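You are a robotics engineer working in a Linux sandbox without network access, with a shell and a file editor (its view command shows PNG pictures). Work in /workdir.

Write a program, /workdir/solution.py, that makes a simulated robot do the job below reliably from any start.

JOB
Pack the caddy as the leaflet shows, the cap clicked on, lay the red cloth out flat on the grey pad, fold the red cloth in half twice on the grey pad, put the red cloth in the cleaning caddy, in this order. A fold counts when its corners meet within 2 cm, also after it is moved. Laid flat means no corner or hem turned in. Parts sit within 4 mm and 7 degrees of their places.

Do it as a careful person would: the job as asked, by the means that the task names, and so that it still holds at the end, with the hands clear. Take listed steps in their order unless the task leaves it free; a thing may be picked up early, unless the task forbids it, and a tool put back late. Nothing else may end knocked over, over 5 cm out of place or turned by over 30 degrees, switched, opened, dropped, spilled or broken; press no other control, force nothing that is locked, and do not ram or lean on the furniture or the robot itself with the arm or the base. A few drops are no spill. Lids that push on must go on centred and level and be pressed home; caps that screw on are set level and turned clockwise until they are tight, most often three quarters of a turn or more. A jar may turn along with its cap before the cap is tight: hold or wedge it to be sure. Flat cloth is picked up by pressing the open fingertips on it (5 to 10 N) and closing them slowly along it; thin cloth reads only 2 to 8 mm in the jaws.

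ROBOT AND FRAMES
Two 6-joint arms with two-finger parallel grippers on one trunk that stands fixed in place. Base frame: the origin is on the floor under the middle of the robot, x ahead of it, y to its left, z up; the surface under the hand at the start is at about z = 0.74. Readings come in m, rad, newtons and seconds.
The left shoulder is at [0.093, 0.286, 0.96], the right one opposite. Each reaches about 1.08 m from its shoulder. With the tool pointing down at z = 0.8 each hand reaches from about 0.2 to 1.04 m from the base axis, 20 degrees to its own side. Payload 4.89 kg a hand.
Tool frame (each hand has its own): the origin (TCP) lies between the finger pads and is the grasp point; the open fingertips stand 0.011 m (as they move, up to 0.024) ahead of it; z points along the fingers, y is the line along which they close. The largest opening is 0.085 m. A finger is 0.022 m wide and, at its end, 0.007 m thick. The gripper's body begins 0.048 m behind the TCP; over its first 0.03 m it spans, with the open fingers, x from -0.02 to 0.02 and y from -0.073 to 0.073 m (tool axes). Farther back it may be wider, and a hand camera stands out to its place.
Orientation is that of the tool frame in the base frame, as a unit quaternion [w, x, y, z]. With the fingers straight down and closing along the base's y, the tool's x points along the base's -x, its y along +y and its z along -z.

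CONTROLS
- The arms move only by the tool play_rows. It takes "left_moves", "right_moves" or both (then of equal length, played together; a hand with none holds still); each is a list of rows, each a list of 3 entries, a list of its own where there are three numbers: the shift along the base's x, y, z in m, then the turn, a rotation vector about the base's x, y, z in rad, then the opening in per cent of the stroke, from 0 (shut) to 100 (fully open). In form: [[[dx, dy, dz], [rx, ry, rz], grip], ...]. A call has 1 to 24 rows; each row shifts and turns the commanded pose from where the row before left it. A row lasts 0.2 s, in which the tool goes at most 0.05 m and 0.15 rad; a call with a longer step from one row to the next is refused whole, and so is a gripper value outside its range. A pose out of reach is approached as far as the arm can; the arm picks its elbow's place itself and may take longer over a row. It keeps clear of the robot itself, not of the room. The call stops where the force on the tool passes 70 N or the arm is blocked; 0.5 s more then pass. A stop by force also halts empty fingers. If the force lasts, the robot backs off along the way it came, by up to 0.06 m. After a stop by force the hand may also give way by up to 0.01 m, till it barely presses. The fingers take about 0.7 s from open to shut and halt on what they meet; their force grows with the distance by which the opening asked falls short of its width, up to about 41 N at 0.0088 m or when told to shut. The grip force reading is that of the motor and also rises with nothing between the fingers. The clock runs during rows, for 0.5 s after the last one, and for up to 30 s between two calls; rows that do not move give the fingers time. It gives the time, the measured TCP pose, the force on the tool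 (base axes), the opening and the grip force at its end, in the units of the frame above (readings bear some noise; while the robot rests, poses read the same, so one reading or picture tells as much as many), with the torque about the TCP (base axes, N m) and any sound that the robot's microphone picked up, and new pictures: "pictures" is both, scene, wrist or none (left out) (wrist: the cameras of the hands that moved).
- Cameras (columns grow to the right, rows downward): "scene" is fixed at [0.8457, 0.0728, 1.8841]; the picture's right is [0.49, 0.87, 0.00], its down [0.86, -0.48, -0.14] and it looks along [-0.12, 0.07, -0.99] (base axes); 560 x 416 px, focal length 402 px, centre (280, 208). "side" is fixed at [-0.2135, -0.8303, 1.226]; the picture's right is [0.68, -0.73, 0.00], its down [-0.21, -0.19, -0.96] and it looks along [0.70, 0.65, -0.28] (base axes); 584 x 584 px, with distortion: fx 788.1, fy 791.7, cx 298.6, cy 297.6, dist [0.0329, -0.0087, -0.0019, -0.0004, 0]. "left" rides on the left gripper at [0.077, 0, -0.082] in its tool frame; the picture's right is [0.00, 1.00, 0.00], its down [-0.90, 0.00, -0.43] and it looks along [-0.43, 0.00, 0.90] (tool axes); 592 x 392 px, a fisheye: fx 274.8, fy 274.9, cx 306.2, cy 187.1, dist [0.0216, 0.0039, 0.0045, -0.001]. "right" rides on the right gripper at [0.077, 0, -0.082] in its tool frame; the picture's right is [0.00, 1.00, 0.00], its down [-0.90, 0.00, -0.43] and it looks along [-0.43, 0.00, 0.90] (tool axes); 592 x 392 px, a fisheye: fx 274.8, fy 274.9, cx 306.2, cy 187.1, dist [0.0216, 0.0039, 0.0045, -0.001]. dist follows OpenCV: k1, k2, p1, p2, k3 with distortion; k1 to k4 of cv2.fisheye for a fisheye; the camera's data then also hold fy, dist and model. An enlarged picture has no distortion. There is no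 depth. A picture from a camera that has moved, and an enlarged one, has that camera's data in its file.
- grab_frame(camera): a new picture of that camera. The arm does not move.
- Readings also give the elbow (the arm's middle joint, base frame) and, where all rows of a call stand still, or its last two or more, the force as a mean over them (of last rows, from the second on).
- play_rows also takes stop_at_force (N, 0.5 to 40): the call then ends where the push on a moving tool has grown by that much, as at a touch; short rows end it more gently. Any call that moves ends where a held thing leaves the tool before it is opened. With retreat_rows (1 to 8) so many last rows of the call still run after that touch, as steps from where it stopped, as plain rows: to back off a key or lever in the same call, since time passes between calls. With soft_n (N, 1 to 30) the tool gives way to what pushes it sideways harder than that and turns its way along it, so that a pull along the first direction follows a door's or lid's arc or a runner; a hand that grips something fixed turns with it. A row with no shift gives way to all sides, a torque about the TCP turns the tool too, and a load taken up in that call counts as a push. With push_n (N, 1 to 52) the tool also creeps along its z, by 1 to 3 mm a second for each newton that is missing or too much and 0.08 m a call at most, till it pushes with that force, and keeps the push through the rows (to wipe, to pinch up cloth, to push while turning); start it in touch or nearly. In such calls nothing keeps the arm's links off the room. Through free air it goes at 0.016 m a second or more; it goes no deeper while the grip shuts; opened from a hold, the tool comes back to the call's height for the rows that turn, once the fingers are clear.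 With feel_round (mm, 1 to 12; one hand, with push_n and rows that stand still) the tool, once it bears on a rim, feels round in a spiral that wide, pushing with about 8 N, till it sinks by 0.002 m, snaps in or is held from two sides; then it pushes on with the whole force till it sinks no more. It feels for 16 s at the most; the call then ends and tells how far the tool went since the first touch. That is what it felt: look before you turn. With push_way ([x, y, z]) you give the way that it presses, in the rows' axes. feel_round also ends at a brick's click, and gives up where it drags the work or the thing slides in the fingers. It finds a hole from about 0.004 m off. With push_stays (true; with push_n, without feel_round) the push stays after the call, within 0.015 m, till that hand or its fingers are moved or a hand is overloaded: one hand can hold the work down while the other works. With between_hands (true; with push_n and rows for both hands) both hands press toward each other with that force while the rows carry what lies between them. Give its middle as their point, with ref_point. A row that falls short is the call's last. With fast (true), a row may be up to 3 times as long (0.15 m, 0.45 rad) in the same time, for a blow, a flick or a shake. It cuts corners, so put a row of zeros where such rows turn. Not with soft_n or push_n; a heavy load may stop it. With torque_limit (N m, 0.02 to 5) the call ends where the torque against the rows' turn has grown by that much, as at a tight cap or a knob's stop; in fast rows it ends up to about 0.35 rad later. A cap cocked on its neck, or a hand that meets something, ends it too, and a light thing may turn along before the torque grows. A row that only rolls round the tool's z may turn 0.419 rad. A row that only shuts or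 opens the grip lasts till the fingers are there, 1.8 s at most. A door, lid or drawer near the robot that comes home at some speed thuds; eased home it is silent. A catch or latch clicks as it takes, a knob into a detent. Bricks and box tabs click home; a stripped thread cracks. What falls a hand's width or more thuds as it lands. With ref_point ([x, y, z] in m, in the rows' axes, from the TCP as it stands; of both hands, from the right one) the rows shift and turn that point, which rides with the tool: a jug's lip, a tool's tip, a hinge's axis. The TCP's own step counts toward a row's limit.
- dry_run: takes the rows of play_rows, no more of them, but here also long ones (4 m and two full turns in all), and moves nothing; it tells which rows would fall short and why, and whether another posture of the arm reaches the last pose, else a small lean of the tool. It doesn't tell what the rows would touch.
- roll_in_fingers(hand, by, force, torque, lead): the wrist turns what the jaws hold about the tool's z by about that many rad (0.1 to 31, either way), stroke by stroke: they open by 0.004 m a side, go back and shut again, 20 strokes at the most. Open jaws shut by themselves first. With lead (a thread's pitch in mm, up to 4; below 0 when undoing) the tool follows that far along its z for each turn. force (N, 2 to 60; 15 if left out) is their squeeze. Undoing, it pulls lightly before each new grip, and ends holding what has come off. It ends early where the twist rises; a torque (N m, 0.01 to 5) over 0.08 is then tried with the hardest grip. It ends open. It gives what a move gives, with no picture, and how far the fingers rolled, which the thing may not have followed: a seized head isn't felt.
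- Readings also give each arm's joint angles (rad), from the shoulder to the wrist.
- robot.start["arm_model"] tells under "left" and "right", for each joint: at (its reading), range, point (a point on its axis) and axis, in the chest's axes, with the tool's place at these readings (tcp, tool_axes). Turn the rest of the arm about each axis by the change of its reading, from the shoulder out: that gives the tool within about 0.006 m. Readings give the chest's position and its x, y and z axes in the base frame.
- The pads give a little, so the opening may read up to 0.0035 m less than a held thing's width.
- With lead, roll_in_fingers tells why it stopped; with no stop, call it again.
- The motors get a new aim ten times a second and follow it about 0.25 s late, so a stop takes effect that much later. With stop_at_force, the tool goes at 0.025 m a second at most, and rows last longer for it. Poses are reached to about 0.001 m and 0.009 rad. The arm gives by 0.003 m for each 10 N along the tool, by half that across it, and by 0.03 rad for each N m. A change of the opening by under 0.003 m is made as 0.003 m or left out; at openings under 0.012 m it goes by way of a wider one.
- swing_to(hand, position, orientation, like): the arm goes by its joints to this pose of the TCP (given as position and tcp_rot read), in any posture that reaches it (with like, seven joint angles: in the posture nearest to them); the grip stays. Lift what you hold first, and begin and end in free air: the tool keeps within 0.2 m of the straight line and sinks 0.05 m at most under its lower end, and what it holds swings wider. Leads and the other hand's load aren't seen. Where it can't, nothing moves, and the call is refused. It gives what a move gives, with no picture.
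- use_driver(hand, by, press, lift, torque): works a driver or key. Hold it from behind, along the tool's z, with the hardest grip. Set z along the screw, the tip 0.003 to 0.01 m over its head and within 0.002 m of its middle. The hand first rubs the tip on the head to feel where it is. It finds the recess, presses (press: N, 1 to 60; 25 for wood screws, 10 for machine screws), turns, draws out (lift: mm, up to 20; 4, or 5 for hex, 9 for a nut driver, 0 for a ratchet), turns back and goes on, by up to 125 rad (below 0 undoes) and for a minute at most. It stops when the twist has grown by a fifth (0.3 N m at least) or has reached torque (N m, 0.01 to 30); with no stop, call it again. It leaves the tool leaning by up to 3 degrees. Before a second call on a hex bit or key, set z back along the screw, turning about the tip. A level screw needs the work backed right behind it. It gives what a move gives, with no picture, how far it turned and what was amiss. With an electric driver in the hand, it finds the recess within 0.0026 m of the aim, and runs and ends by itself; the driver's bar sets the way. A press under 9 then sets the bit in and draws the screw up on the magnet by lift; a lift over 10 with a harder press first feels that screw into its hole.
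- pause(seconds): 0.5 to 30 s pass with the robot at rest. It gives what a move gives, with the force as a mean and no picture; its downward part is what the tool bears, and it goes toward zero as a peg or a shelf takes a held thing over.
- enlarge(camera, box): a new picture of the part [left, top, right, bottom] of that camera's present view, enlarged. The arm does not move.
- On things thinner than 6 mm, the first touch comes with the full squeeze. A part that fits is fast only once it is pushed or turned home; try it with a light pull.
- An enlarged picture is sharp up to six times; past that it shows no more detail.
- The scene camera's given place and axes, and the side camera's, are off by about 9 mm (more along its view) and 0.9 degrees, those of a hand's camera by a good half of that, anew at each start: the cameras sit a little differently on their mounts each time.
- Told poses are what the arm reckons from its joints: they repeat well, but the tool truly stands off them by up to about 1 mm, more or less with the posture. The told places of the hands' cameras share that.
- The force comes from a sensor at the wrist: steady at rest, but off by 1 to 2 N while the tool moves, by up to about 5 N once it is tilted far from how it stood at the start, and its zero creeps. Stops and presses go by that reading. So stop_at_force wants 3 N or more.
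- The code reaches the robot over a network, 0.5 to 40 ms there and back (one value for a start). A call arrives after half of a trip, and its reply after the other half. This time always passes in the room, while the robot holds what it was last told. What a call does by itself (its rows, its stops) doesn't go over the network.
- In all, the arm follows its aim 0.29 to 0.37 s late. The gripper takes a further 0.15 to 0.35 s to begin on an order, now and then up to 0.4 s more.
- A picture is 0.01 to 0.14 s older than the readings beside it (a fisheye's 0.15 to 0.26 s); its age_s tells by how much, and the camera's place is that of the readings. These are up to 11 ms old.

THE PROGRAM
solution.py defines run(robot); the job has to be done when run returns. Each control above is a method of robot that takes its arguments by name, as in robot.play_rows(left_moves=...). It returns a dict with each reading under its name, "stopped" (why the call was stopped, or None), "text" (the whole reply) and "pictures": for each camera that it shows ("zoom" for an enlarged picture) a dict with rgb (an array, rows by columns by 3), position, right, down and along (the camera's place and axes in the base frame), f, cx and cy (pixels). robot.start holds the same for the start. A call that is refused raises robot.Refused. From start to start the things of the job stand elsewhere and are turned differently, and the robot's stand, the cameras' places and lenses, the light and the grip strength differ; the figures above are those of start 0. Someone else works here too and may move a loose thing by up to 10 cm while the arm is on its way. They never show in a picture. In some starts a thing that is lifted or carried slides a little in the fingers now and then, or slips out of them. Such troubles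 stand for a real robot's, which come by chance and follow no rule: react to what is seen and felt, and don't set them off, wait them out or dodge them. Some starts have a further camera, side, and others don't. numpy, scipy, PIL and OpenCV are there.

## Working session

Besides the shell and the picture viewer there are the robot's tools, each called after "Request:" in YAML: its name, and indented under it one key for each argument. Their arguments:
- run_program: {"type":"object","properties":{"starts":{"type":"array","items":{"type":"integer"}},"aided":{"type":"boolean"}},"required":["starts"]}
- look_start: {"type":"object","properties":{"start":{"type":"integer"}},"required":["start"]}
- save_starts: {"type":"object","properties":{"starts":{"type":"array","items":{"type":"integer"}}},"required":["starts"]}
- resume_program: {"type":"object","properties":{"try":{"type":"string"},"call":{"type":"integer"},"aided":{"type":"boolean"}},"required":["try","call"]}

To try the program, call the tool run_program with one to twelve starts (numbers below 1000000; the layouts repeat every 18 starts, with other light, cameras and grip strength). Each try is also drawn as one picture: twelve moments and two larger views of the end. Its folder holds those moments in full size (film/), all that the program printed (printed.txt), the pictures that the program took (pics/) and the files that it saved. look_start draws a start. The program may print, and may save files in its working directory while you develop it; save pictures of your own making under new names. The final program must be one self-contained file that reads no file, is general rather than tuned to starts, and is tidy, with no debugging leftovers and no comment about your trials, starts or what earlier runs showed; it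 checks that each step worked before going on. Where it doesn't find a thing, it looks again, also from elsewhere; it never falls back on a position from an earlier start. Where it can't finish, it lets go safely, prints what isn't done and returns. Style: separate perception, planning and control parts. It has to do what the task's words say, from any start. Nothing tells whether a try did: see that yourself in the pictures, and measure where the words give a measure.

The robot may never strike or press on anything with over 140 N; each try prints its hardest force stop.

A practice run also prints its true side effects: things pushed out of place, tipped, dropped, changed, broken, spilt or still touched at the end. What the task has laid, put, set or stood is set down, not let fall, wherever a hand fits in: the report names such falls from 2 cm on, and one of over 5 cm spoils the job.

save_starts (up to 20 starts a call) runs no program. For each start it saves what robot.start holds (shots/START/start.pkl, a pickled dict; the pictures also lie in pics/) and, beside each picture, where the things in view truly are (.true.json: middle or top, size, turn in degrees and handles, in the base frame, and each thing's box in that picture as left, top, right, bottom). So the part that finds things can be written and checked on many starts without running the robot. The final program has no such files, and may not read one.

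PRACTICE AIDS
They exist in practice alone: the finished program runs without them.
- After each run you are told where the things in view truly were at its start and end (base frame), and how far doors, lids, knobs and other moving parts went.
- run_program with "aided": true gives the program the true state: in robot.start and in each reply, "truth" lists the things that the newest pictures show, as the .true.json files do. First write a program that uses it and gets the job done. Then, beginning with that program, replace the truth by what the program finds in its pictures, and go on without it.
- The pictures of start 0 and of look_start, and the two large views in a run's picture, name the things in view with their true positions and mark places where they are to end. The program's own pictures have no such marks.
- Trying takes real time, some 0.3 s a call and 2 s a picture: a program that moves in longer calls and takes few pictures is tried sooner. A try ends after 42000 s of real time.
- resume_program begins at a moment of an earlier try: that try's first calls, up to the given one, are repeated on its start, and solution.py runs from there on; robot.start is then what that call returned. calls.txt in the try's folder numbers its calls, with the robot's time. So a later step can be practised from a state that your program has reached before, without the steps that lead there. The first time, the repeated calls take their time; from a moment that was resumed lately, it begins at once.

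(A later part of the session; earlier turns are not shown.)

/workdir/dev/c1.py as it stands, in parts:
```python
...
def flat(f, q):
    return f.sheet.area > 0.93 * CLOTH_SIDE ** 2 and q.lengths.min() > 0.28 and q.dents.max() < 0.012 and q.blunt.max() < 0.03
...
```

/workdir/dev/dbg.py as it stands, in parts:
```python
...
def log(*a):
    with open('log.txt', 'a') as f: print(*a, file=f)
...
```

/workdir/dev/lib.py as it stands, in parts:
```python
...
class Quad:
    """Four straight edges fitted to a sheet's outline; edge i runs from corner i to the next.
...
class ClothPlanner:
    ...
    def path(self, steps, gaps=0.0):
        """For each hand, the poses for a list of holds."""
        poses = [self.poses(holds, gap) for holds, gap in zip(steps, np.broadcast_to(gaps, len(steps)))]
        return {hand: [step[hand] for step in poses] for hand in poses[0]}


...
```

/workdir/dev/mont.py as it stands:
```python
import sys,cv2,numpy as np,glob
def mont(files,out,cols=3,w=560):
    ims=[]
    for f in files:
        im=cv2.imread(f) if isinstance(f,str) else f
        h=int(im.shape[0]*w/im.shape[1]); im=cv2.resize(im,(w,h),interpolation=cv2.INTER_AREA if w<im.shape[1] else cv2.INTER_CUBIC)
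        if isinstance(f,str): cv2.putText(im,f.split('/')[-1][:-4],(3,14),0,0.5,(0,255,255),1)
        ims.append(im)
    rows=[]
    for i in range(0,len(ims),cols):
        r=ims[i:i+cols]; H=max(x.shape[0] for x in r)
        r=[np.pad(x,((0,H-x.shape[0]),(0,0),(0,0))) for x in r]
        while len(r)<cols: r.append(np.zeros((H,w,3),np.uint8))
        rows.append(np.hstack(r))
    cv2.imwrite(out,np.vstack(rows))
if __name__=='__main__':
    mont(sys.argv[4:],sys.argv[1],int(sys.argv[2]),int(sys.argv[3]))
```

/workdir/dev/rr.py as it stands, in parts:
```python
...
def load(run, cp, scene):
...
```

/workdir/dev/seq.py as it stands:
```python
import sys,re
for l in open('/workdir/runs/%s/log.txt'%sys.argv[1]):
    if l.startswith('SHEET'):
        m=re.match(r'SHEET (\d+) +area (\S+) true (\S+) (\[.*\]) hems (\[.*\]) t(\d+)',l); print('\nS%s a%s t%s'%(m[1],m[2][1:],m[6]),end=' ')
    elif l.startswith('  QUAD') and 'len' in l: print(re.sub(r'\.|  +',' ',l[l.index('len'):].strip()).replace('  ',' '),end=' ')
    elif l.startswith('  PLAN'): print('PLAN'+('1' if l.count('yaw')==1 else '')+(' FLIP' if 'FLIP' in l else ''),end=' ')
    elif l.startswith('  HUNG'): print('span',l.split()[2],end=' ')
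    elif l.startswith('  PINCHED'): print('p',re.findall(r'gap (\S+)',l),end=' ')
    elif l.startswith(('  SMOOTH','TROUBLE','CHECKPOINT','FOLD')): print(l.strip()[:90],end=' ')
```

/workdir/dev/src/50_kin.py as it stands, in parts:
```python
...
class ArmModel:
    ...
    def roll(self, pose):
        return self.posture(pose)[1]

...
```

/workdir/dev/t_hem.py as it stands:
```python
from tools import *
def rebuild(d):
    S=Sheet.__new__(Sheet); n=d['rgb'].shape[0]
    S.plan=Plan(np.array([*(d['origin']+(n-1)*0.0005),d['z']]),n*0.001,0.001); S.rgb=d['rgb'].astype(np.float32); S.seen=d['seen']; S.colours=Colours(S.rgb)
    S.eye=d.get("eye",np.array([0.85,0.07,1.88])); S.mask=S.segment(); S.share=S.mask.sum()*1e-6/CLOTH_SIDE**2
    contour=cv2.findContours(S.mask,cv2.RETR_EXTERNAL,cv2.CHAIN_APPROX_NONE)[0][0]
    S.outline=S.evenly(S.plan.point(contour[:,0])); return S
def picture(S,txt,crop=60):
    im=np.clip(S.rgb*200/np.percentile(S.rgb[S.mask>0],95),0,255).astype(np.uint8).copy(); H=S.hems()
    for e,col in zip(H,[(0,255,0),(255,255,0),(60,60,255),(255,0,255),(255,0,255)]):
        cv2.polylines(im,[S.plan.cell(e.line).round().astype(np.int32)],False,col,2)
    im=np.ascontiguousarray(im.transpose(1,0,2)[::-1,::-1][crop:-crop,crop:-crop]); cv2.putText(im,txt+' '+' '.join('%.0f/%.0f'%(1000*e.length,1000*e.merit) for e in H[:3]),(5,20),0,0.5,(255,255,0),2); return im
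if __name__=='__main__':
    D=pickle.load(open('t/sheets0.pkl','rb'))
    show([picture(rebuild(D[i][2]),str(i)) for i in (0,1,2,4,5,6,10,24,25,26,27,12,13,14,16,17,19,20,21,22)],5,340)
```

View /workdir/v/a.png

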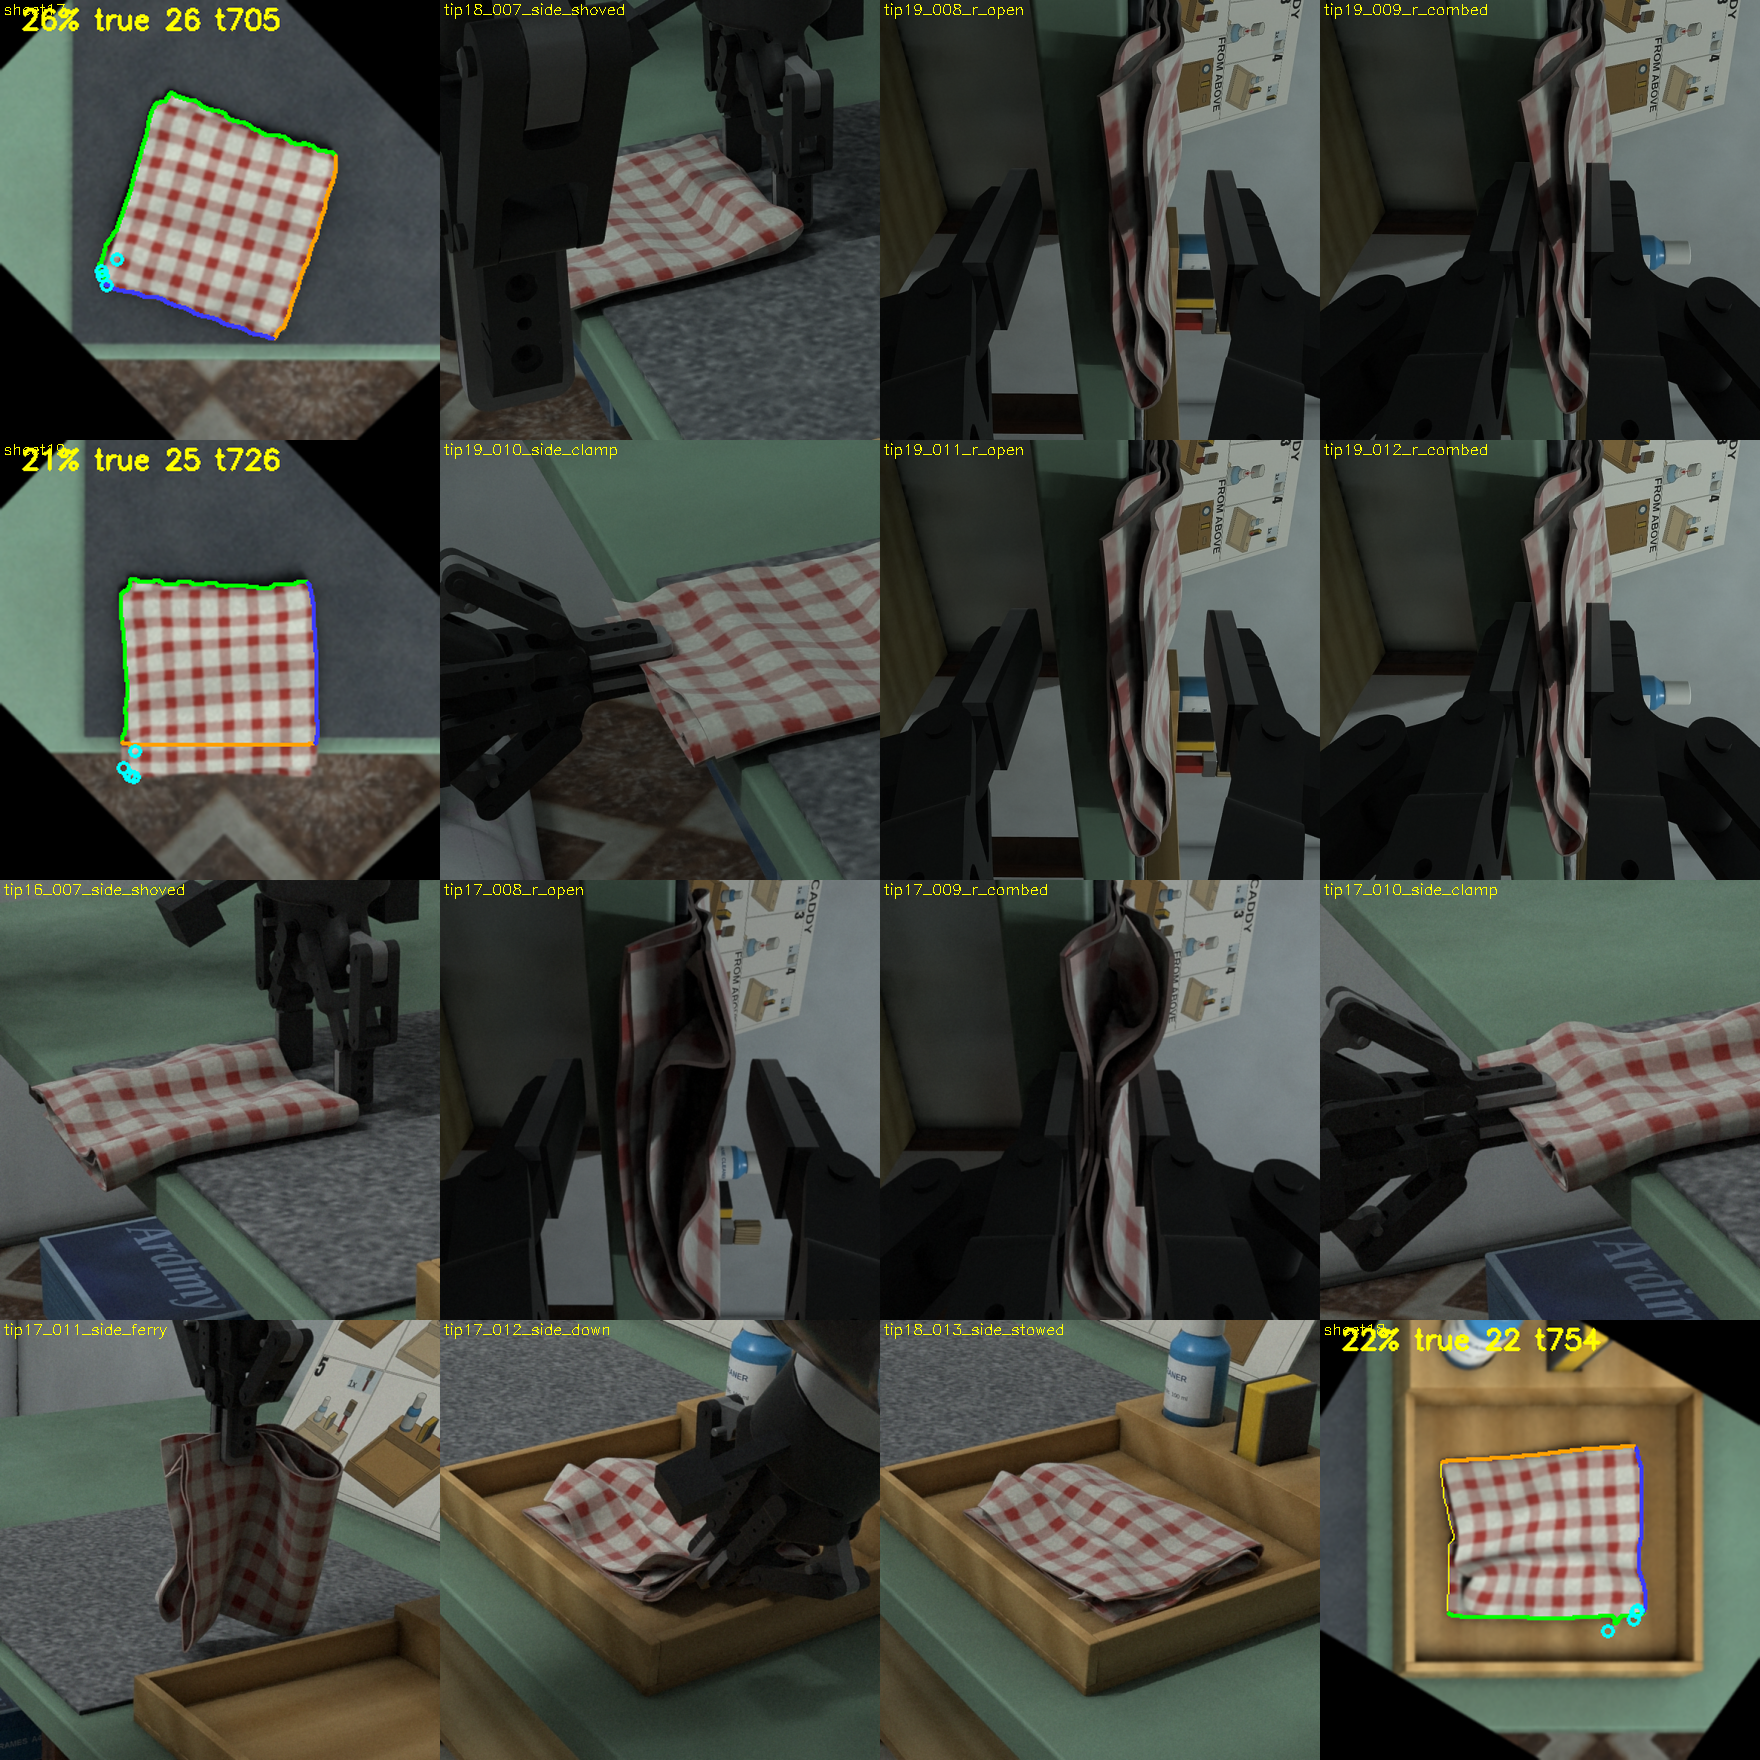

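```bash
cd /workdir/dev; cat > t9.py <<'E'
import glob,re,sys,numpy as np
np.set_printoptions(linewidth=250)
def C(l): return np.array(eval(re.search(r'\[\[.*?\]\]',l).group(0)),float)
sp=lambda F: max(np.linalg.norm(a-b) for a in F for b in F)
for fn in sorted(sum((glob.glob('/workdir/runs/%s_*/log.txt'%r) for r in sys.argv[1:]),[])):
    L=[l for l in open(fn) if not l.startswith('    t')]
    for i,l in enumerate(L):
        if not l.startswith('CHECKPOINT fold2'): continue
        rest=[]
        for x in L[i+1:]:
            if x.startswith(('CHECKPOINT flat','TROUBLE')): break
            rest.append(x)
        g=lambda tag,n=0: ([x for x in rest if x.startswith(tag)][n:]+[None])[0]
        f2=C([x for x in L[:i] if x.startswith('SHEET')][-1])
        s,c,f,st,j=g('  SHOT shoved',-1),g('  SHOT clamp'),g('  SHOT ferry'),g('  SHOT stowed'),g('  jut',-1)
        if not c: continue
        S,K=C(s),C(c); edge=590 if S[:,0].mean()<600 else 640
        o=np.argsort(f2[:,2])
        print(fn[14:-8].ljust(13),'jut %.0f'%(1000*float(j.split()[1])),re.findall(r"'r (gap [\d.]+ gf \d+)",c)[0].ljust(14),'shoved x',(S[o,0]-edge).astype(int),'z',(S[o,2]-744).astype(int),'clamp x',(K[o,0]-edge).astype(int),'z',(K[o,2]-744).astype(int),'spread f2 %.0f sh %.0f cl %.0f'%(sp(f2),sp(S),sp(K)),'end %.0f'%sp(C(st)) if st else '')
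E
python3 t9.py 046 047 048 049 050
```

```text
047_start39   jut 18 gap 5.3 gf 6   shoved x [-7 -7 -3 -3] z [-6 -2  1  1] clamp x [-7 -7 -2 -3] z [-5 -1  1  1] spread f2 12 sh 11 cl 10 end 16
047_start41   jut 17 gap 3.9 gf 38  shoved x [-5 -5 -1  0] z [-2  0  2  4] clamp x [-6 -5 -1  0] z [0 2 8 9] spread f2 7 sh 8 cl 11 end 13
047_start42   jut 22 gap 4.8 gf 7   shoved x [ -9 -13 -11 -11] z [-10  -2  -1   3] clamp x [-12 -13   3  -5] z [-5 -1 -1  0] spread f2 9 sh 13 cl 20 end 18
047_start43   jut 21 gap 4.4 gf 32  shoved x [ -5 -15 -13 -11] z [-3 -7  0  3] clamp x [ -6 -19  -2 -13] z [-4 -1  5  6] spread f2 30 sh 30 cl 33 end 34
047_start48   jut 22 gap 5.2 gf 4   shoved x [ -8  -5 -11  -9] z [-3  5  4 11] clamp x [ -9  -5 -11  -9] z [ 2 12 10 18] spread f2 19 sh 14 cl 16 end 20
047_start53   jut 23 gap 4.0 gf 40  shoved x [-11  -7 -11 -10] z [-10  -3  -7  -1] clamp x [-12  -7 -12 -11] z [-5  1 -3  8] spread f2 7 sh 10 cl 13 end 12
048_start54   jut 23 gap 5.2 gf 5   shoved x [-16 -17 -18 -17] z [-13  -5   2   2] clamp x [-19 -17 -17 -17] z [-5 -2  0  0] spread f2 11 sh 16 cl 8 end 12
048_start55   jut 24 gap 5.1 gf 4   shoved x [-17 -17 -16 -16] z [-14 -14  -5  -5] clamp x [-19 -20 -16 -17] z [-8 -7  0  0] spread f2 17 sh 17 cl 17 end 18
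048_start56   jut 21 gap 4.0 gf 31  shoved x [-18  -9 -12 -15] z [-12   2   3   0] clamp x [-19  -9 -12 -14] z [-1  4  8  3] spread f2 15 sh 17 cl 13 end 20
048_start57   jut 27 gap 4.0 gf 35  shoved x [-17 -19 -18 -21] z [-15 -14 -12  -6] clamp x [-22 -24 -22 -24] z [-5 -3 -2 10] spread f2 6 sh 10 cl 15 end 10
048_start58   jut 29 gap 4.7 gf 22  shoved x [-10 -13 -20 -11] z [-22 -19  -1  13] clamp x [-23 -21 -17  -3] z [-9 -9 10 16] spread f2 31 sh 37 cl 33 end 36
048_start59   jut 27 gap 4.8 gf 8   shoved x [-18 -17 -17 -20] z [-15 -13  -6   5] clamp x [-21 -21 -17 -18] z [-10  -4   5  14] spread f2 17 sh 21 cl 25 end 16
048_start61   jut 27 gap 3.9 gf 37  shoved x [-16 -19 -16 -18] z [-16 -13  -9  -9] clamp x [-23 -23 -19 -23] z [-10   0   1   3] spread f2 8 sh 11 cl 14 end 13
048_start62   jut 28 gap 4.0 gf 28  shoved x [-15 -20 -18 -14] z [-21 -13 -10  12] clamp x [-23 -23 -22 -12] z [-8  5  7 18] spread f2 31 sh 38 cl 36 end 35
048_start64   jut 24 gap 4.8 gf 34  shoved x [-16 -19 -16 -16] z [-16  -7   0  -2] clamp x [-22 -21 -18 -20] z [-10  -3  -4   0] spread f2 10 sh 16 cl 16 end 19
048_start66   jut 24 gap 4.7 gf 37  shoved x [-19 -12 -17 -21] z [-12   0   1  -4] clamp x [-20 -13 -17 -20] z [-10   2   7   6] spread f2 17 sh 19 cl 19 end 16
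048_start68   jut 27 gap 3.9 gf 31  shoved x [-18 -19 -19 -23] z [-17 -16  -9  -2] clamp x [-22 -23 -19 -22] z [-8 -1  2 10] spread f2 9 sh 16 cl 18 end 11
049_start73   jut 27 gap 4.1 gf 33  shoved x [-18 -19 -22 -23] z [-13 -16 -10 -10] clamp x [-21 -22 -24 -25] z [-7 -8  1  1] spread f2 13 sh 13 cl 14 end 10
049_start74   jut 29 gap 5.7 gf 4   shoved x [-14 -16 -25 -27] z [-22 -19  -8  -9] clamp x [-23 -23 -29 -28] z [-13 -10   8   5] spread f2 15 sh 21 cl 22 end 20
049_start76   jut 25 gap 4.4 gf 45  shoved x [-15 -24 -20 -19] z [-19  -8  -4  -2] clamp x [-19 -25 -21 -22] z [-16   7   8  10] spread f2 8 sh 18 cl 26 end 11
049_start76   jut 25 gap 5.6 gf 9   shoved x [-14 -21 -19 -24] z [-14  -9  -4   4] clamp x [-20 -23 -24 -27] z [-9  3  5 12] spread f2 16 sh 21 cl 23 end 11
049_start78   jut 25 gap 4.0 gf 31  shoved x [ -9 -13 -19 -23] z [-18 -12 -12  -6] clamp x [-15 -15 -22 -24] z [-12  -8  -4   2] spread f2 8 sh 19 cl 18 end 11
049_start80   jut 29 gap 5.1 gf 4   shoved x [-16 -17 -22 -26] z [-14  -9 -12   3] clamp x [-19 -18 -26 -25] z [-8 -7 -2 15] spread f2 17 sh 20 cl 24 end 20
049_start81   jut 26 gap 5.5 gf 4   shoved x [-15 -18 -24 -23] z [-13  -8  -1   0] clamp x [-17 -18 -25 -25] z [-9 -5  1  6] spread f2 10 sh 16 cl 17 end 10
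049_start82   jut 28 gap 4.0 gf 28  shoved x [-17 -19 -19 -25] z [-19 -15 -13  -6] clamp x [-24 -24 -23 -26] z [-8  2  4 14] spread f2 14 sh 18 cl 25 end 18
049_start83   jut 31 gap 4.0 gf 27  shoved x [-20 -19 -25 -26] z [-20 -18 -10 -13] clamp x [-25 -26 -26 -28] z [-8 -5  1  1] spread f2 12 sh 16 cl 13 end 10
049_start85   jut 28 gap 4.3 gf 24  shoved x [-17 -17 -19 -18] z [-14 -12 -10  -8] clamp x [-20 -19 -21 -20] z [-8 -7  0  1] spread f2 7 sh 8 cl 9 end 10
049_start88   jut 28 gap 3.8 gf 44  shoved x [-20 -20 -23 -24] z [-14 -13 -13  -9] clamp x [-22 -22 -26 -26] z [-6 -6 -3  0] spread f2 9 sh 9 cl 9 end 10
050_start101  jut 27 gap 4.1 gf 34  shoved x [-16 -17 -21 -24] z [-15  -9 -13  -9] clamp x [-19 -19 -25 -26] z [-9 -2  0  5] spread f2 10 sh 11 cl 17 end 7
050_start102  jut 21 gap 3.1 gf 42  shoved x [  2 -18 -11 -17] z [ -3 -10  -5   5] clamp x [  0 -22 -13 -17] z [-3  2 -3 11] spread f2 22 sh 21 cl 23 
050_start104  jut 27 gap 4.0 gf 31  shoved x [ -8 -21 -18 -20] z [-17 -10  -8  -9] clamp x [-16 -23 -19 -23] z [-10   2   1   4] spread f2 12 sh 17 cl 17 end 15
050_start105  jut 18 gap 4.7 gf 36  shoved x [ -6  -9 -17 -18] z [-6  7  8 12] clamp x [ -7 -10 -21 -19] z [-6  4 -2 14] spread f2 19 sh 22 cl 23 end 17
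050_start107  jut 25 gap 4.0 gf 43  shoved x [-19 -14 -14 -20] z [-14 -12 -10  -5] clamp x [-24 -17 -16 -22] z [-1 -2  0  8] spread f2 8 sh 9 cl 12 end 8
050_start90   jut 27 gap 5.2 gf 6   shoved x [ -8 -10 -22 -22] z [-14 -13  -5  -1] clamp x [-12 -14 -20 -21] z [-5 -4  2  5] spread f2 15 sh 22 cl 15 end 18
050_start91   jut 25 gap 4.1 gf 39  shoved x [ -8 -14 -22 -22] z [-17 -11 -11  -8] clamp x [-16 -18 -25 -25] z [-11  -3   0   5] spread f2 10 sh 18 cl 19 end 11
050_start95   jut 24 gap 4.4 gf 22  shoved x [-12 -16 -23 -25] z [-15  -7  -7  -3] clamp x [-18 -17 -25 -26] z [-8 -2  0  2] spread f2 11 sh 18 cl 13 end 10
050_start97   jut 27 gap 4.0 gf 26  shoved x [-18 -19 -19 -19] z [-15 -15 -12 -10] clamp x [-20 -23 -22 -23] z [ 1  3  9 11] spread f2 9 sh 10 cl 14 end 13
050_start98   jut 27 gap 5.7 gf 4   shoved x [-16 -18 -21 -23] z [-15 -15   1   2] clamp x [-20 -21   0 -22] z [-9 -7 -1  7] spread f2 12 sh 18 cl 24 end 29
```

```bash
cd /workdir/dev; for n in 90 91 95 97 98 101 102 104 105 107; do echo "== $n"; python3 seq.py 050_start$n | grep -E "PLAN|SMOOTH|FOLD" | sed -E 's/len \[[^]]*\] blunt \[[^]]*\] ragged [0-9]+ //' | awk '{printf "%s %s", $2, ($0~/span/? "(" $NF ") ":"")} /SMOOTH/{printf " SM "} /FOLD 1/{printf " F1 "} END{print ""}'; done; A=../runs/050_start102; awk '/CHECKPOINT brush/{f=1} f{print} /CHECKPOINT fold2/{exit}' $A/log.txt | grep -E "SHEET|QUAD|SHOT|FOLD|crept" | cut -c1-200 | tail -22
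```

```text
== 90
a.207 (0.139) a.526 (0.183) a.468 (0.237) a.511 (0.215) a.003 a.473  F1 a.257 
== 91
a.242 (0.158) a.803 (0.165) a.762 (0.231) a.012 a.475  F1 a.257 
== 95
a.232 (0.170) a.572 (0.230) a.002  SM a.003 a.479  F1 a.257 
== 97
a.232 (0.183) a.779 (0.232) a.000 a.470  F1 a.255 
== 98
a.243 (0.174) a.668 (0.179) a.957 (0.231) a.008 a.477  F1 a.239 
== 101
a.227 (0.128) a.531 (0.191) a.680 (0.221) a.007 a.478  F1 a.251 
== 102
a.194 (0.181) a.287 (0.212) a.300 (0.142) a.480 (0.186) a.974 a.463  F1 a.258 a.209 (0.093) a.243 (0.115) a.228 (0.211) a.288 (0.219) a.331 (0.254) a.657 (0.119) a.647 (0.106) a.496 (0.152) a.722 (0.167) a.574 (0.129) a.642 (0.148) a.542 (0.236) a.487 (0.237) a.444 a.462 (0.229) a.488 (0.101) a.482 (0.109) a.515 (0.179) a.567 (0.205) a.648 (0.113) a.524 (0.145) a.719 (0.190) a.972  SM a.901 (0.194) a.985  SM a.991 (0.214) a.996 a.461  F1 
== 104
a.195 (0.273) a.431 (0.182) a.351 (0.325) a.382 (0.224) a.748 (0.186) a.002 a.455  F1 a.256 
== 105
a.205 (0.259) a.404 (0.256) a.411 (0.170) a.518 (0.168) a.603 (0.115) a.453 (0.214) a.566 (0.120) a.546 (0.274) a.455 (0.283) a.497 (0.210) a.000  SM a.003 a.474  F1 a.243 
== 107
a.218 (0.169) a.583 (0.244) a.478 (0.229) a.990 (0.188) a.011 a.472  F1 a.256 
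  QUAD [[822, -48], [826, 132], [596, 124], [616, -107]] len [180. 230. 232. 214.] blunt [22.  7.  0. 13.] ragged 26
SHEET 12  area 0.587 true 0.75 [[635, 103, 756], [858, 137, 754], [863, -131, 755], [620, -121, 748]] hems ['213/154', '150/135', '139/116'] t572 real 1484
  QUAD [[875, -131], [841, 150], [618, 168], [630, -130]] len [283. 224. 298. 245.] blunt [11.  1.  0.  0.] ragged 20
SHEET 13  area 0.638 true 0.69 [[601, 150, 658], [784, 150, 756], [788, -135, 755], [588, -127, 653]] hems ['287/268', '234/222', '194/185', '192/160'] t586 real 1521
  QUAD [[795, -135], [785, 154], [596, 159], [596, -131]] len [289. 188. 290. 198.] blunt [7. 3. 0. 0.] ragged 8
SHEET 14  area 0.974 true 0.97 [[644, 127, 750], [929, 100, 755], [916, -184, 754], [628, -164, 746]] hems ['296/282', '294/278', '293/270', '234/217'] t614 real 1587
  QUAD [[922, -184], [926, 105], [639, 131], [629, -165]] len [289. 288. 296. 294.] blunt [5. 1. 6. 3.] ragged 6
  SHOT down 0.48 [[656, 119, 747], [667, 105, 745], [570, -163, 734], [562, -157, 743]] 0.763 ['l gap 2.4 gf 42', 'r gap 2.4 gf 42']
SHEET 15  area 0.463 true 0.5 [[655, 119, 746], [667, 105, 745], [570, -164, 734], [562, -158, 743]] hems ['269/219', '179/170', '149/140', '96/72'] t662 real 1743
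  QUAD [[696, -207], [790, 71], [652, 122], [555, -157]] len [294. 147. 296. 150.] blunt [0. 1. 4. 0.] ragged 3
FOLD 1 pairs 01 18 12 286 23 13 30 292 02 296 13 283
  SHOT clamp 0.5 [[655, 119, 746], [667, 105, 745], [569, -163, 744], [563, -158, 745]] 0.761 ['l gap 2.4 gf 42', 'r gap 2.4 gf 42']
  SHOT mid 0.28 [[653, 117, 746], [666, 105, 745], [618, -23, 889], [611, -19, 884]] 0.889 ['l gap 2.4 gf 42', 'r gap 2.4 gf 42']
SHEET 16  area 0.308 true 0.28 [[653, 117, 746], [666, 105, 745], [618, -23, 889], [611, -19, 884]] hems ['231/148', '151/141', '143/130'] t682 real 1821
  QUAD [[737, -107], [790, 74], [651, 120], [592, -71]] len [188. 147. 200. 150.] blunt [0. 2. 3. 0.] ragged 9
  crept [0.6531 0.1211 0.7466] [0.6512 0.1201 0.7466] 1.6038694049894473
  SHOT over 0.26 [[655, 122, 748], [667, 110, 745], [662, 120, 766], [653, 114, 770]] 0.77 ['l gap 2.4 gf 42', 'r gap 2.4 gf 42']
SHEET 17  area 0.258 true 0.26 [[659, 122, 748], [668, 110, 745], [655, 121, 754], [648, 118, 746]] hems ['307/200', '153/150', '140/123'] t705 real 1899
  QUAD [[745, -63], [798, 75], [651, 125], [604, -16]] len [148. 155. 149. 148.] blunt [3. 7. 6. 5.] ragged 6
SHEET 18  area 0.258 true 0.26 [[659, 122, 748], [668, 110, 745], [655, 121, 754], [648, 118, 746]] hems ['307/200', '153/150', '140/123'] t705 real 1899
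  QUAD [[745, -63], [798, 75], [651, 125], [604, -16]] len [148. 155. 149. 148.] blunt [3. 7. 6. 5.] ragged 6
FOLD 2 pairs 01 15 12 19 23 11 30 12 02 7 13 22
```

```bash
cd /workdir/dev; cat > t10.py <<'E'
from tools import *
import t_cloth,re,os,sys
np.set_printoptions(linewidth=250,suppress=True)
def C(l): return np.array(eval(re.search(r'\[\[.*?\]\]',l).group(0)),float)
sp=lambda F: max(np.linalg.norm(a-b) for a in F for b in F)
out=[]
for fn in sorted(sum((glob.glob('/workdir/runs/%s_*/log.txt'%r) for r in sys.argv[1:]),[])):
    D=os.path.dirname(fn); L=[l for l in open(fn) if not l.startswith('    t')]
    for i,l in enumerate(L):
        if not l.startswith('CHECKPOINT flat'): continue
        fl=[x for x in L[:i] if x.startswith('SHEET')][-1]; n=int(fl.split()[1]); flat=C(fl)
        rest=[]
        for x in L[i+1:]:
            if x.startswith(('CHECKPOINT flat','TROUBLE')): break
            rest.append(x)
        g=lambda tag,n=0: ([x for x in rest if x.startswith(tag)][n:]+[None])[0]
        S=t_cloth.rebuild(pickle.load(open(D+'/sheet%02d.pkl'%n,'rb')))
        if not hasattr(S,'eye'): S.eye=np.array([0.845,0.07,1.88])
        q=Quad(S); d=g('  SHOT down')
        if not d: continue
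        Dn=C(d); s_=np.argsort(Dn[:,0])[2:]; f2=g('FOLD 2'); st=g('STOWED')
        mx=lambda l: max(map(int,l.split('pairs')[1].split()[1::2])) if l else -1
        skew=np.degrees(np.abs((q.outs*np.roll(q.outs,1,0)).sum(1)).max())
        out.append((S.share,'%-13s sh %.3f len %s tuck %s rag %.0f skew %.1f z %s | far pair %2.0f f2 %2d end %2d'%(D[14:],S.share,(q.lengths*1000).round().astype(int),(q.tucked*1000).round().astype(int),q.ragged*1000,skew,(flat[:,2]-744).astype(int),np.linalg.norm(Dn[s_[0]]-Dn[s_[1]]),mx(f2),mx(st))))
for _,l in sorted(out): print(l)
E
python3 t10.py 047 048 049 050
```

```text
050_start102  sh 0.974 len [289 288 296 294] tuck [9 2 6 5] rag 6 skew 4.5 z [ 6 11 10  2] | far pair 18 f2 22 end -1
047_start46   sh 0.984 len [290 293 293 297] tuck [5 1 4 7] rag 5 skew 3.2 z [ 6 10  5  1] | far pair  9 f2 20 end -1
049_start76   sh 0.985 len [290 296 296 292] tuck [9 5 1 7] rag 4 skew 2.7 z [ 1 11  3  1] | far pair 17 f2  8 end 11
049_start89   sh 0.988 len [292 290 296 296] tuck [4 7 2 4] rag 4 skew 1.3 z [2 1 7 1] | far pair 17 f2 -1 end -1
048_start58   sh 0.988 len [297 295 290 291] tuck [3 7 2 4] rag 4 skew 2.9 z [ 8 12  1  1] | far pair  2 f2 31 end 36
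047_start46   sh 0.988 len [290 291 297 297] tuck [7 2 5 9] rag 5 skew 3.4 z [7 1 1 1] | far pair  9 f2 11 end -1
048_start66   sh 0.990 len [291 297 294 295] tuck [5 3 6 7] rag 3 skew 1.1 z [6 1 5 6] | far pair  9 f2 17 end 16
047_start40   sh 0.993 len [293 297 294 294] tuck [3 3 4 8] rag 4 skew 0.9 z [ 5  1  6 14] | far pair 12 f2 -1 end -1
048_start54   sh 0.993 len [289 297 298 297] tuck [ 4  5  7 11] rag 6 skew 1.3 z [10  2  2  1] | far pair 10 f2 11 end 12
047_start48   sh 0.995 len [297 298 290 295] tuck [ 4  6 11  6] rag 8 skew 1.7 z [ 1  4  7 17] | far pair 23 f2 19 end 20
047_start47   sh 0.995 len [292 294 296 298] tuck [7 2 6 7] rag 5 skew 1.7 z [ 4  1 10  3] | far pair  9 f2 11 end -1
050_start102  sh 0.996 len [295 295 293 299] tuck [10  3  5  7] rag 6 skew 0.6 z [1 1 7 1] | far pair  8 f2 -1 end -1
049_start73   sh 0.997 len [290 296 297 297] tuck [7 4 0 4] rag 3 skew 2.5 z [1 1 2 1] | far pair  9 f2 13 end 10
048_start54   sh 0.997 len [294 297 295 295] tuck [3 5 9 9] rag 7 skew 0.3 z [ 1 11 12  4] | far pair 20 f2 -1 end -1
047_start40   sh 0.998 len [296 292 295 298] tuck [10  3  7  7] rag 6 skew 1.3 z [2 5 1 1] | far pair  9 f2 12 end -1
049_start83   sh 0.999 len [296 295 294 296] tuck [4 5 6 6] rag 3 skew 0.9 z [7 1 1 3] | far pair  6 f2 -1 end -1
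047_start41   sh 0.999 len [291 295 298 299] tuck [10  4  7  5] rag 5 skew 1.3 z [1 3 4 1] | far pair  3 f2  7 end 13
047_start41   sh 0.999 len [294 297 295 296] tuck [4 4 4 9] rag 6 skew 1.7 z [ 2  1  1 11] | far pair  8 f2 -1 end -1
049_start87   sh 1.000 len [290 296 297 297] tuck [4 8 3 2] rag 5 skew 0.9 z [ 5 16  3  2] | far pair 12 f2 -1 end -1
048_start55   sh 1.000 len [288 296 299 298] tuck [4 2 4 6] rag 2 skew 3.0 z [1 1 1 2] | far pair 11 f2 17 end 18
050_start97   sh 1.000 len [289 297 299 296] tuck [8 6 5 3] rag 4 skew 2.1 z [1 1 1 1] | far pair  1 f2  9 end 13
049_start82   sh 1.000 len [294 299 295 296] tuck [6 7 7 1] rag 5 skew 1.8 z [2 1 3 1] | far pair  5 f2 14 end 18
048_start68   sh 1.001 len [293 294 297 298] tuck [4 3 5 5] rag 3 skew 2.7 z [1 1 5 6] | far pair  4 f2  9 end 11
048_start56   sh 1.001 len [293 293 298 300] tuck [7 5 9 7] rag 6 skew 2.3 z [3 1 1 9] | far pair 16 f2 15 end 20
049_start83   sh 1.001 len [294 296 297 297] tuck [5 5 7 4] rag 3 skew 1.3 z [1 1 1 1] | far pair  8 f2 12 end 10
050_start104  sh 1.002 len [293 295 297 297] tuck [7 1 0 9] rag 5 skew 1.5 z [ 1 14  7  1] | far pair 20 f2 12 end 15
050_start105  sh 1.003 len [296 296 298 295] tuck [12  5  7  6] rag 6 skew 1.0 z [10  2  1  9] | far pair 13 f2 19 end 17
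049_start88   sh 1.003 len [293 297 296 297] tuck [5 7 4 0] rag 3 skew 1.4 z [1 1 1 1] | far pair  7 f2  9 end 10
050_start95   sh 1.003 len [296 294 296 297] tuck [7 4 6 5] rag 5 skew 0.5 z [1 1 4 9] | far pair 12 f2 11 end 10
048_start61   sh 1.003 len [294 298 293 299] tuck [5 5 7 6] rag 4 skew 1.3 z [13  1  1  6] | far pair  6 f2  8 end 13
047_start39   sh 1.003 len [294 298 297 295] tuck [3 5 6 5] rag 3 skew 1.4 z [1 1 1 1] | far pair  7 f2 12 end 16
050_start90   sh 1.003 len [291 297 297 298] tuck [5 5 6 3] rag 4 skew 1.4 z [6 5 1 1] | far pair  2 f2 15 end 18
049_start89   sh 1.004 len [294 296 296 297] tuck [5 4 5 4] rag 3 skew 1.4 z [5 1 5 3] | far pair  7 f2 28 end -1
049_start76   sh 1.004 len [297 295 297 295] tuck [8 7 1 6] rag 4 skew 0.3 z [6 6 4 6] | far pair 13 f2 16 end 11
049_start81   sh 1.004 len [293 295 298 298] tuck [6 9 2 3] rag 4 skew 2.3 z [1 1 9 1] | far pair  6 f2 10 end 10
048_start57   sh 1.004 len [291 299 300 295] tuck [3 7 5 3] rag 5 skew 1.8 z [2 1 9 1] | far pair  2 f2  6 end 10
049_start78   sh 1.006 len [294 297 299 295] tuck [7 7 2 5] rag 4 skew 0.9 z [ 1  8  2 12] | far pair  4 f2  8 end 11
049_start80   sh 1.006 len [292 299 298 297] tuck [7 8 4 4] rag 5 skew 1.0 z [ 1  1 19  7] | far pair  6 f2 17 end 20
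049_start87   sh 1.006 len [297 295 296 299] tuck [5 6 9 4] rag 6 skew 0.9 z [ 8  1 11  1] | far pair 10 f2 -1 end -1
047_start43   sh 1.007 len [293 298 298 297] tuck [4 7 5 5] rag 4 skew 1.2 z [2 2 1 1] | far pair  6 f2 12 end -1
050_start101  sh 1.007 len [297 299 294 296] tuck [8 4 0 5] rag 3 skew 1.3 z [1 1 6 5] | far pair  9 f2 10 end  7
047_start42   sh 1.007 len [293 297 296 299] tuck [7 1 4 8] rag 4 skew 0.8 z [4 1 7 2] | far pair  3 f2  9 end 18
048_start64   sh 1.007 len [293 298 298 296] tuck [2 4 5 4] rag 2 skew 1.3 z [1 1 3 1] | far pair  2 f2 10 end 19
050_start98   sh 1.008 len [295 299 295 298] tuck [7 8 1 3] rag 4 skew 0.8 z [1 1 3 1] | far pair  2 f2 12 end 29
048_start62   sh 1.008 len [293 297 299 299] tuck [10  2  5  7] rag 6 skew 1.2 z [ 1  1  3 28] | far pair  5 f2 31 end 35
047_start42   sh 1.008 len [295 296 298 298] tuck [ 4  3  5 15] rag 9 skew 0.8 z [ 1 20  1  1] | far pair  8 f2 23 end -1
047_start43   sh 1.009 len [297 295 299 297] tuck [13  5  4  5] rag 8 skew 0.6 z [3 1 1 2] | far pair 21 f2 30 end 34
049_start85   sh 1.009 len [295 297 297 298] tuck [9 6 2 1] rag 5 skew 0.8 z [1 1 1 1] | far pair  6 f2  7 end 10
049_start74   sh 1.010 len [294 297 297 299] tuck [6 4 4 2] rag 4 skew 0.9 z [1 1 6 2] | far pair  5 f2 15 end 20
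048_start59   sh 1.010 len [294 297 298 299] tuck [ 5  1  8 10] rag 6 skew 1.5 z [ 7  2  5 12] | far pair  7 f2 17 end 16
047_start51   sh 1.010 len [294 298 298 299] tuck [ 4  3  4 10] rag 5 skew 1.3 z [7 8 1 1] | far pair  3 f2 27 end -1
050_start107  sh 1.011 len [296 296 297 300] tuck [7 7 3 8] rag 5 skew 1.0 z [12  1  1  1] | far pair  5 f2  8 end  8
047_start53   sh 1.011 len [294 297 298 299] tuck [6 2 5 6] rag 3 skew 0.8 z [1 1 7 1] | far pair  4 f2  7 end 12
050_start91   sh 1.012 len [294 297 299 298] tuck [4 3 3 3] rag 2 skew 0.9 z [4 1 1 1] | far pair  4 f2 10 end 11
```

```bash
cd /workdir/dev; D=../runs/050_start102; L=$(python3 seq.py 050_start102 | grep PLAN | awk '{print substr($1,2)}' | tail -n +6 | head -25); python3 mont.py ../v/a.png 5 380 $(for n in $L; do printf "$D/sheet%02d.png " $n; done); python3 seq.py 050_start102 | grep PLAN | tail -n +6 | sed -E 's/len \[[^]]*\] blunt \[[^]]*\] ragged [0-9]+ //'
```

```text
S20 a.209 t776 PLAN FLIP p ['4.8', '3.1'] span 0.093 
S23 a.243 t829 PLAN p ['4.1', '4.1'] span 0.115 
S26 a.228 t882 PLAN FLIP p ['3.7', '2.7'] span 0.211 
S29 a.288 t940 PLAN p ['5.4', '4.1'] span 0.219 
S32 a.331 t997 PLAN FLIP p ['2.4', '2.4'] span 0.254 
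S35 a.657 t1052 PLAN p ['2.7', '2.0'] span 0.119 
S38 a.647 t1112 PLAN p ['2.0', '2.4'] span 0.106 
S41 a.496 t1173 PLAN p ['2.0', '2.0'] span 0.152 
S44 a.722 t1233 PLAN FLIP p ['2.0', '2.4'] span 0.167 
S47 a.574 t1300 PLAN p ['2.0', '2.7'] span 0.129 
S50 a.642 t1361 PLAN FLIP p ['2.0', '2.0'] span 0.148 
S53 a.542 t1419 PLAN FLIP p ['2.7', '2.4'] span 0.236 
S56 a.487 t1464 PLAN p ['2.7', '2.7'] span 0.237 
S59 a.444 t1509 PLAN1 p ['2.4'] 
S60 a.462 t1550 PLAN FLIP p ['4.1', '2.4'] span 0.229 
S63 a.488 t1597 PLAN FLIP p ['2.0', '2.4'] span 0.101 
S66 a.482 t1658 PLAN FLIP p ['2.4', '2.0'] span 0.109 
S69 a.515 t1715 PLAN FLIP p ['5.1', '7.5'] span 0.179 
S72 a.567 t1799 PLAN FLIP p ['2.7', '2.4'] span 0.205 
S75 a.648 t1856 PLAN p ['2.0', '5.1'] span 0.113 
S78 a.524 t1919 PLAN p ['2.4', '2.0'] span 0.145 
S81 a.719 t1978 PLAN FLIP p ['2.0', '2.4'] span 0.190 
S86 a.901 t2094 PLAN FLIP p ['2.0', '2.0'] span 0.194 
S91 a.991 t2217 PLAN p ['2.0', '2.0'] span 0.214 
S95 a.996 t2308 CHECKPOINT flat t 2308.2 pics 209 real 8570 PLAN p ['2.4', '2.4'] 
```

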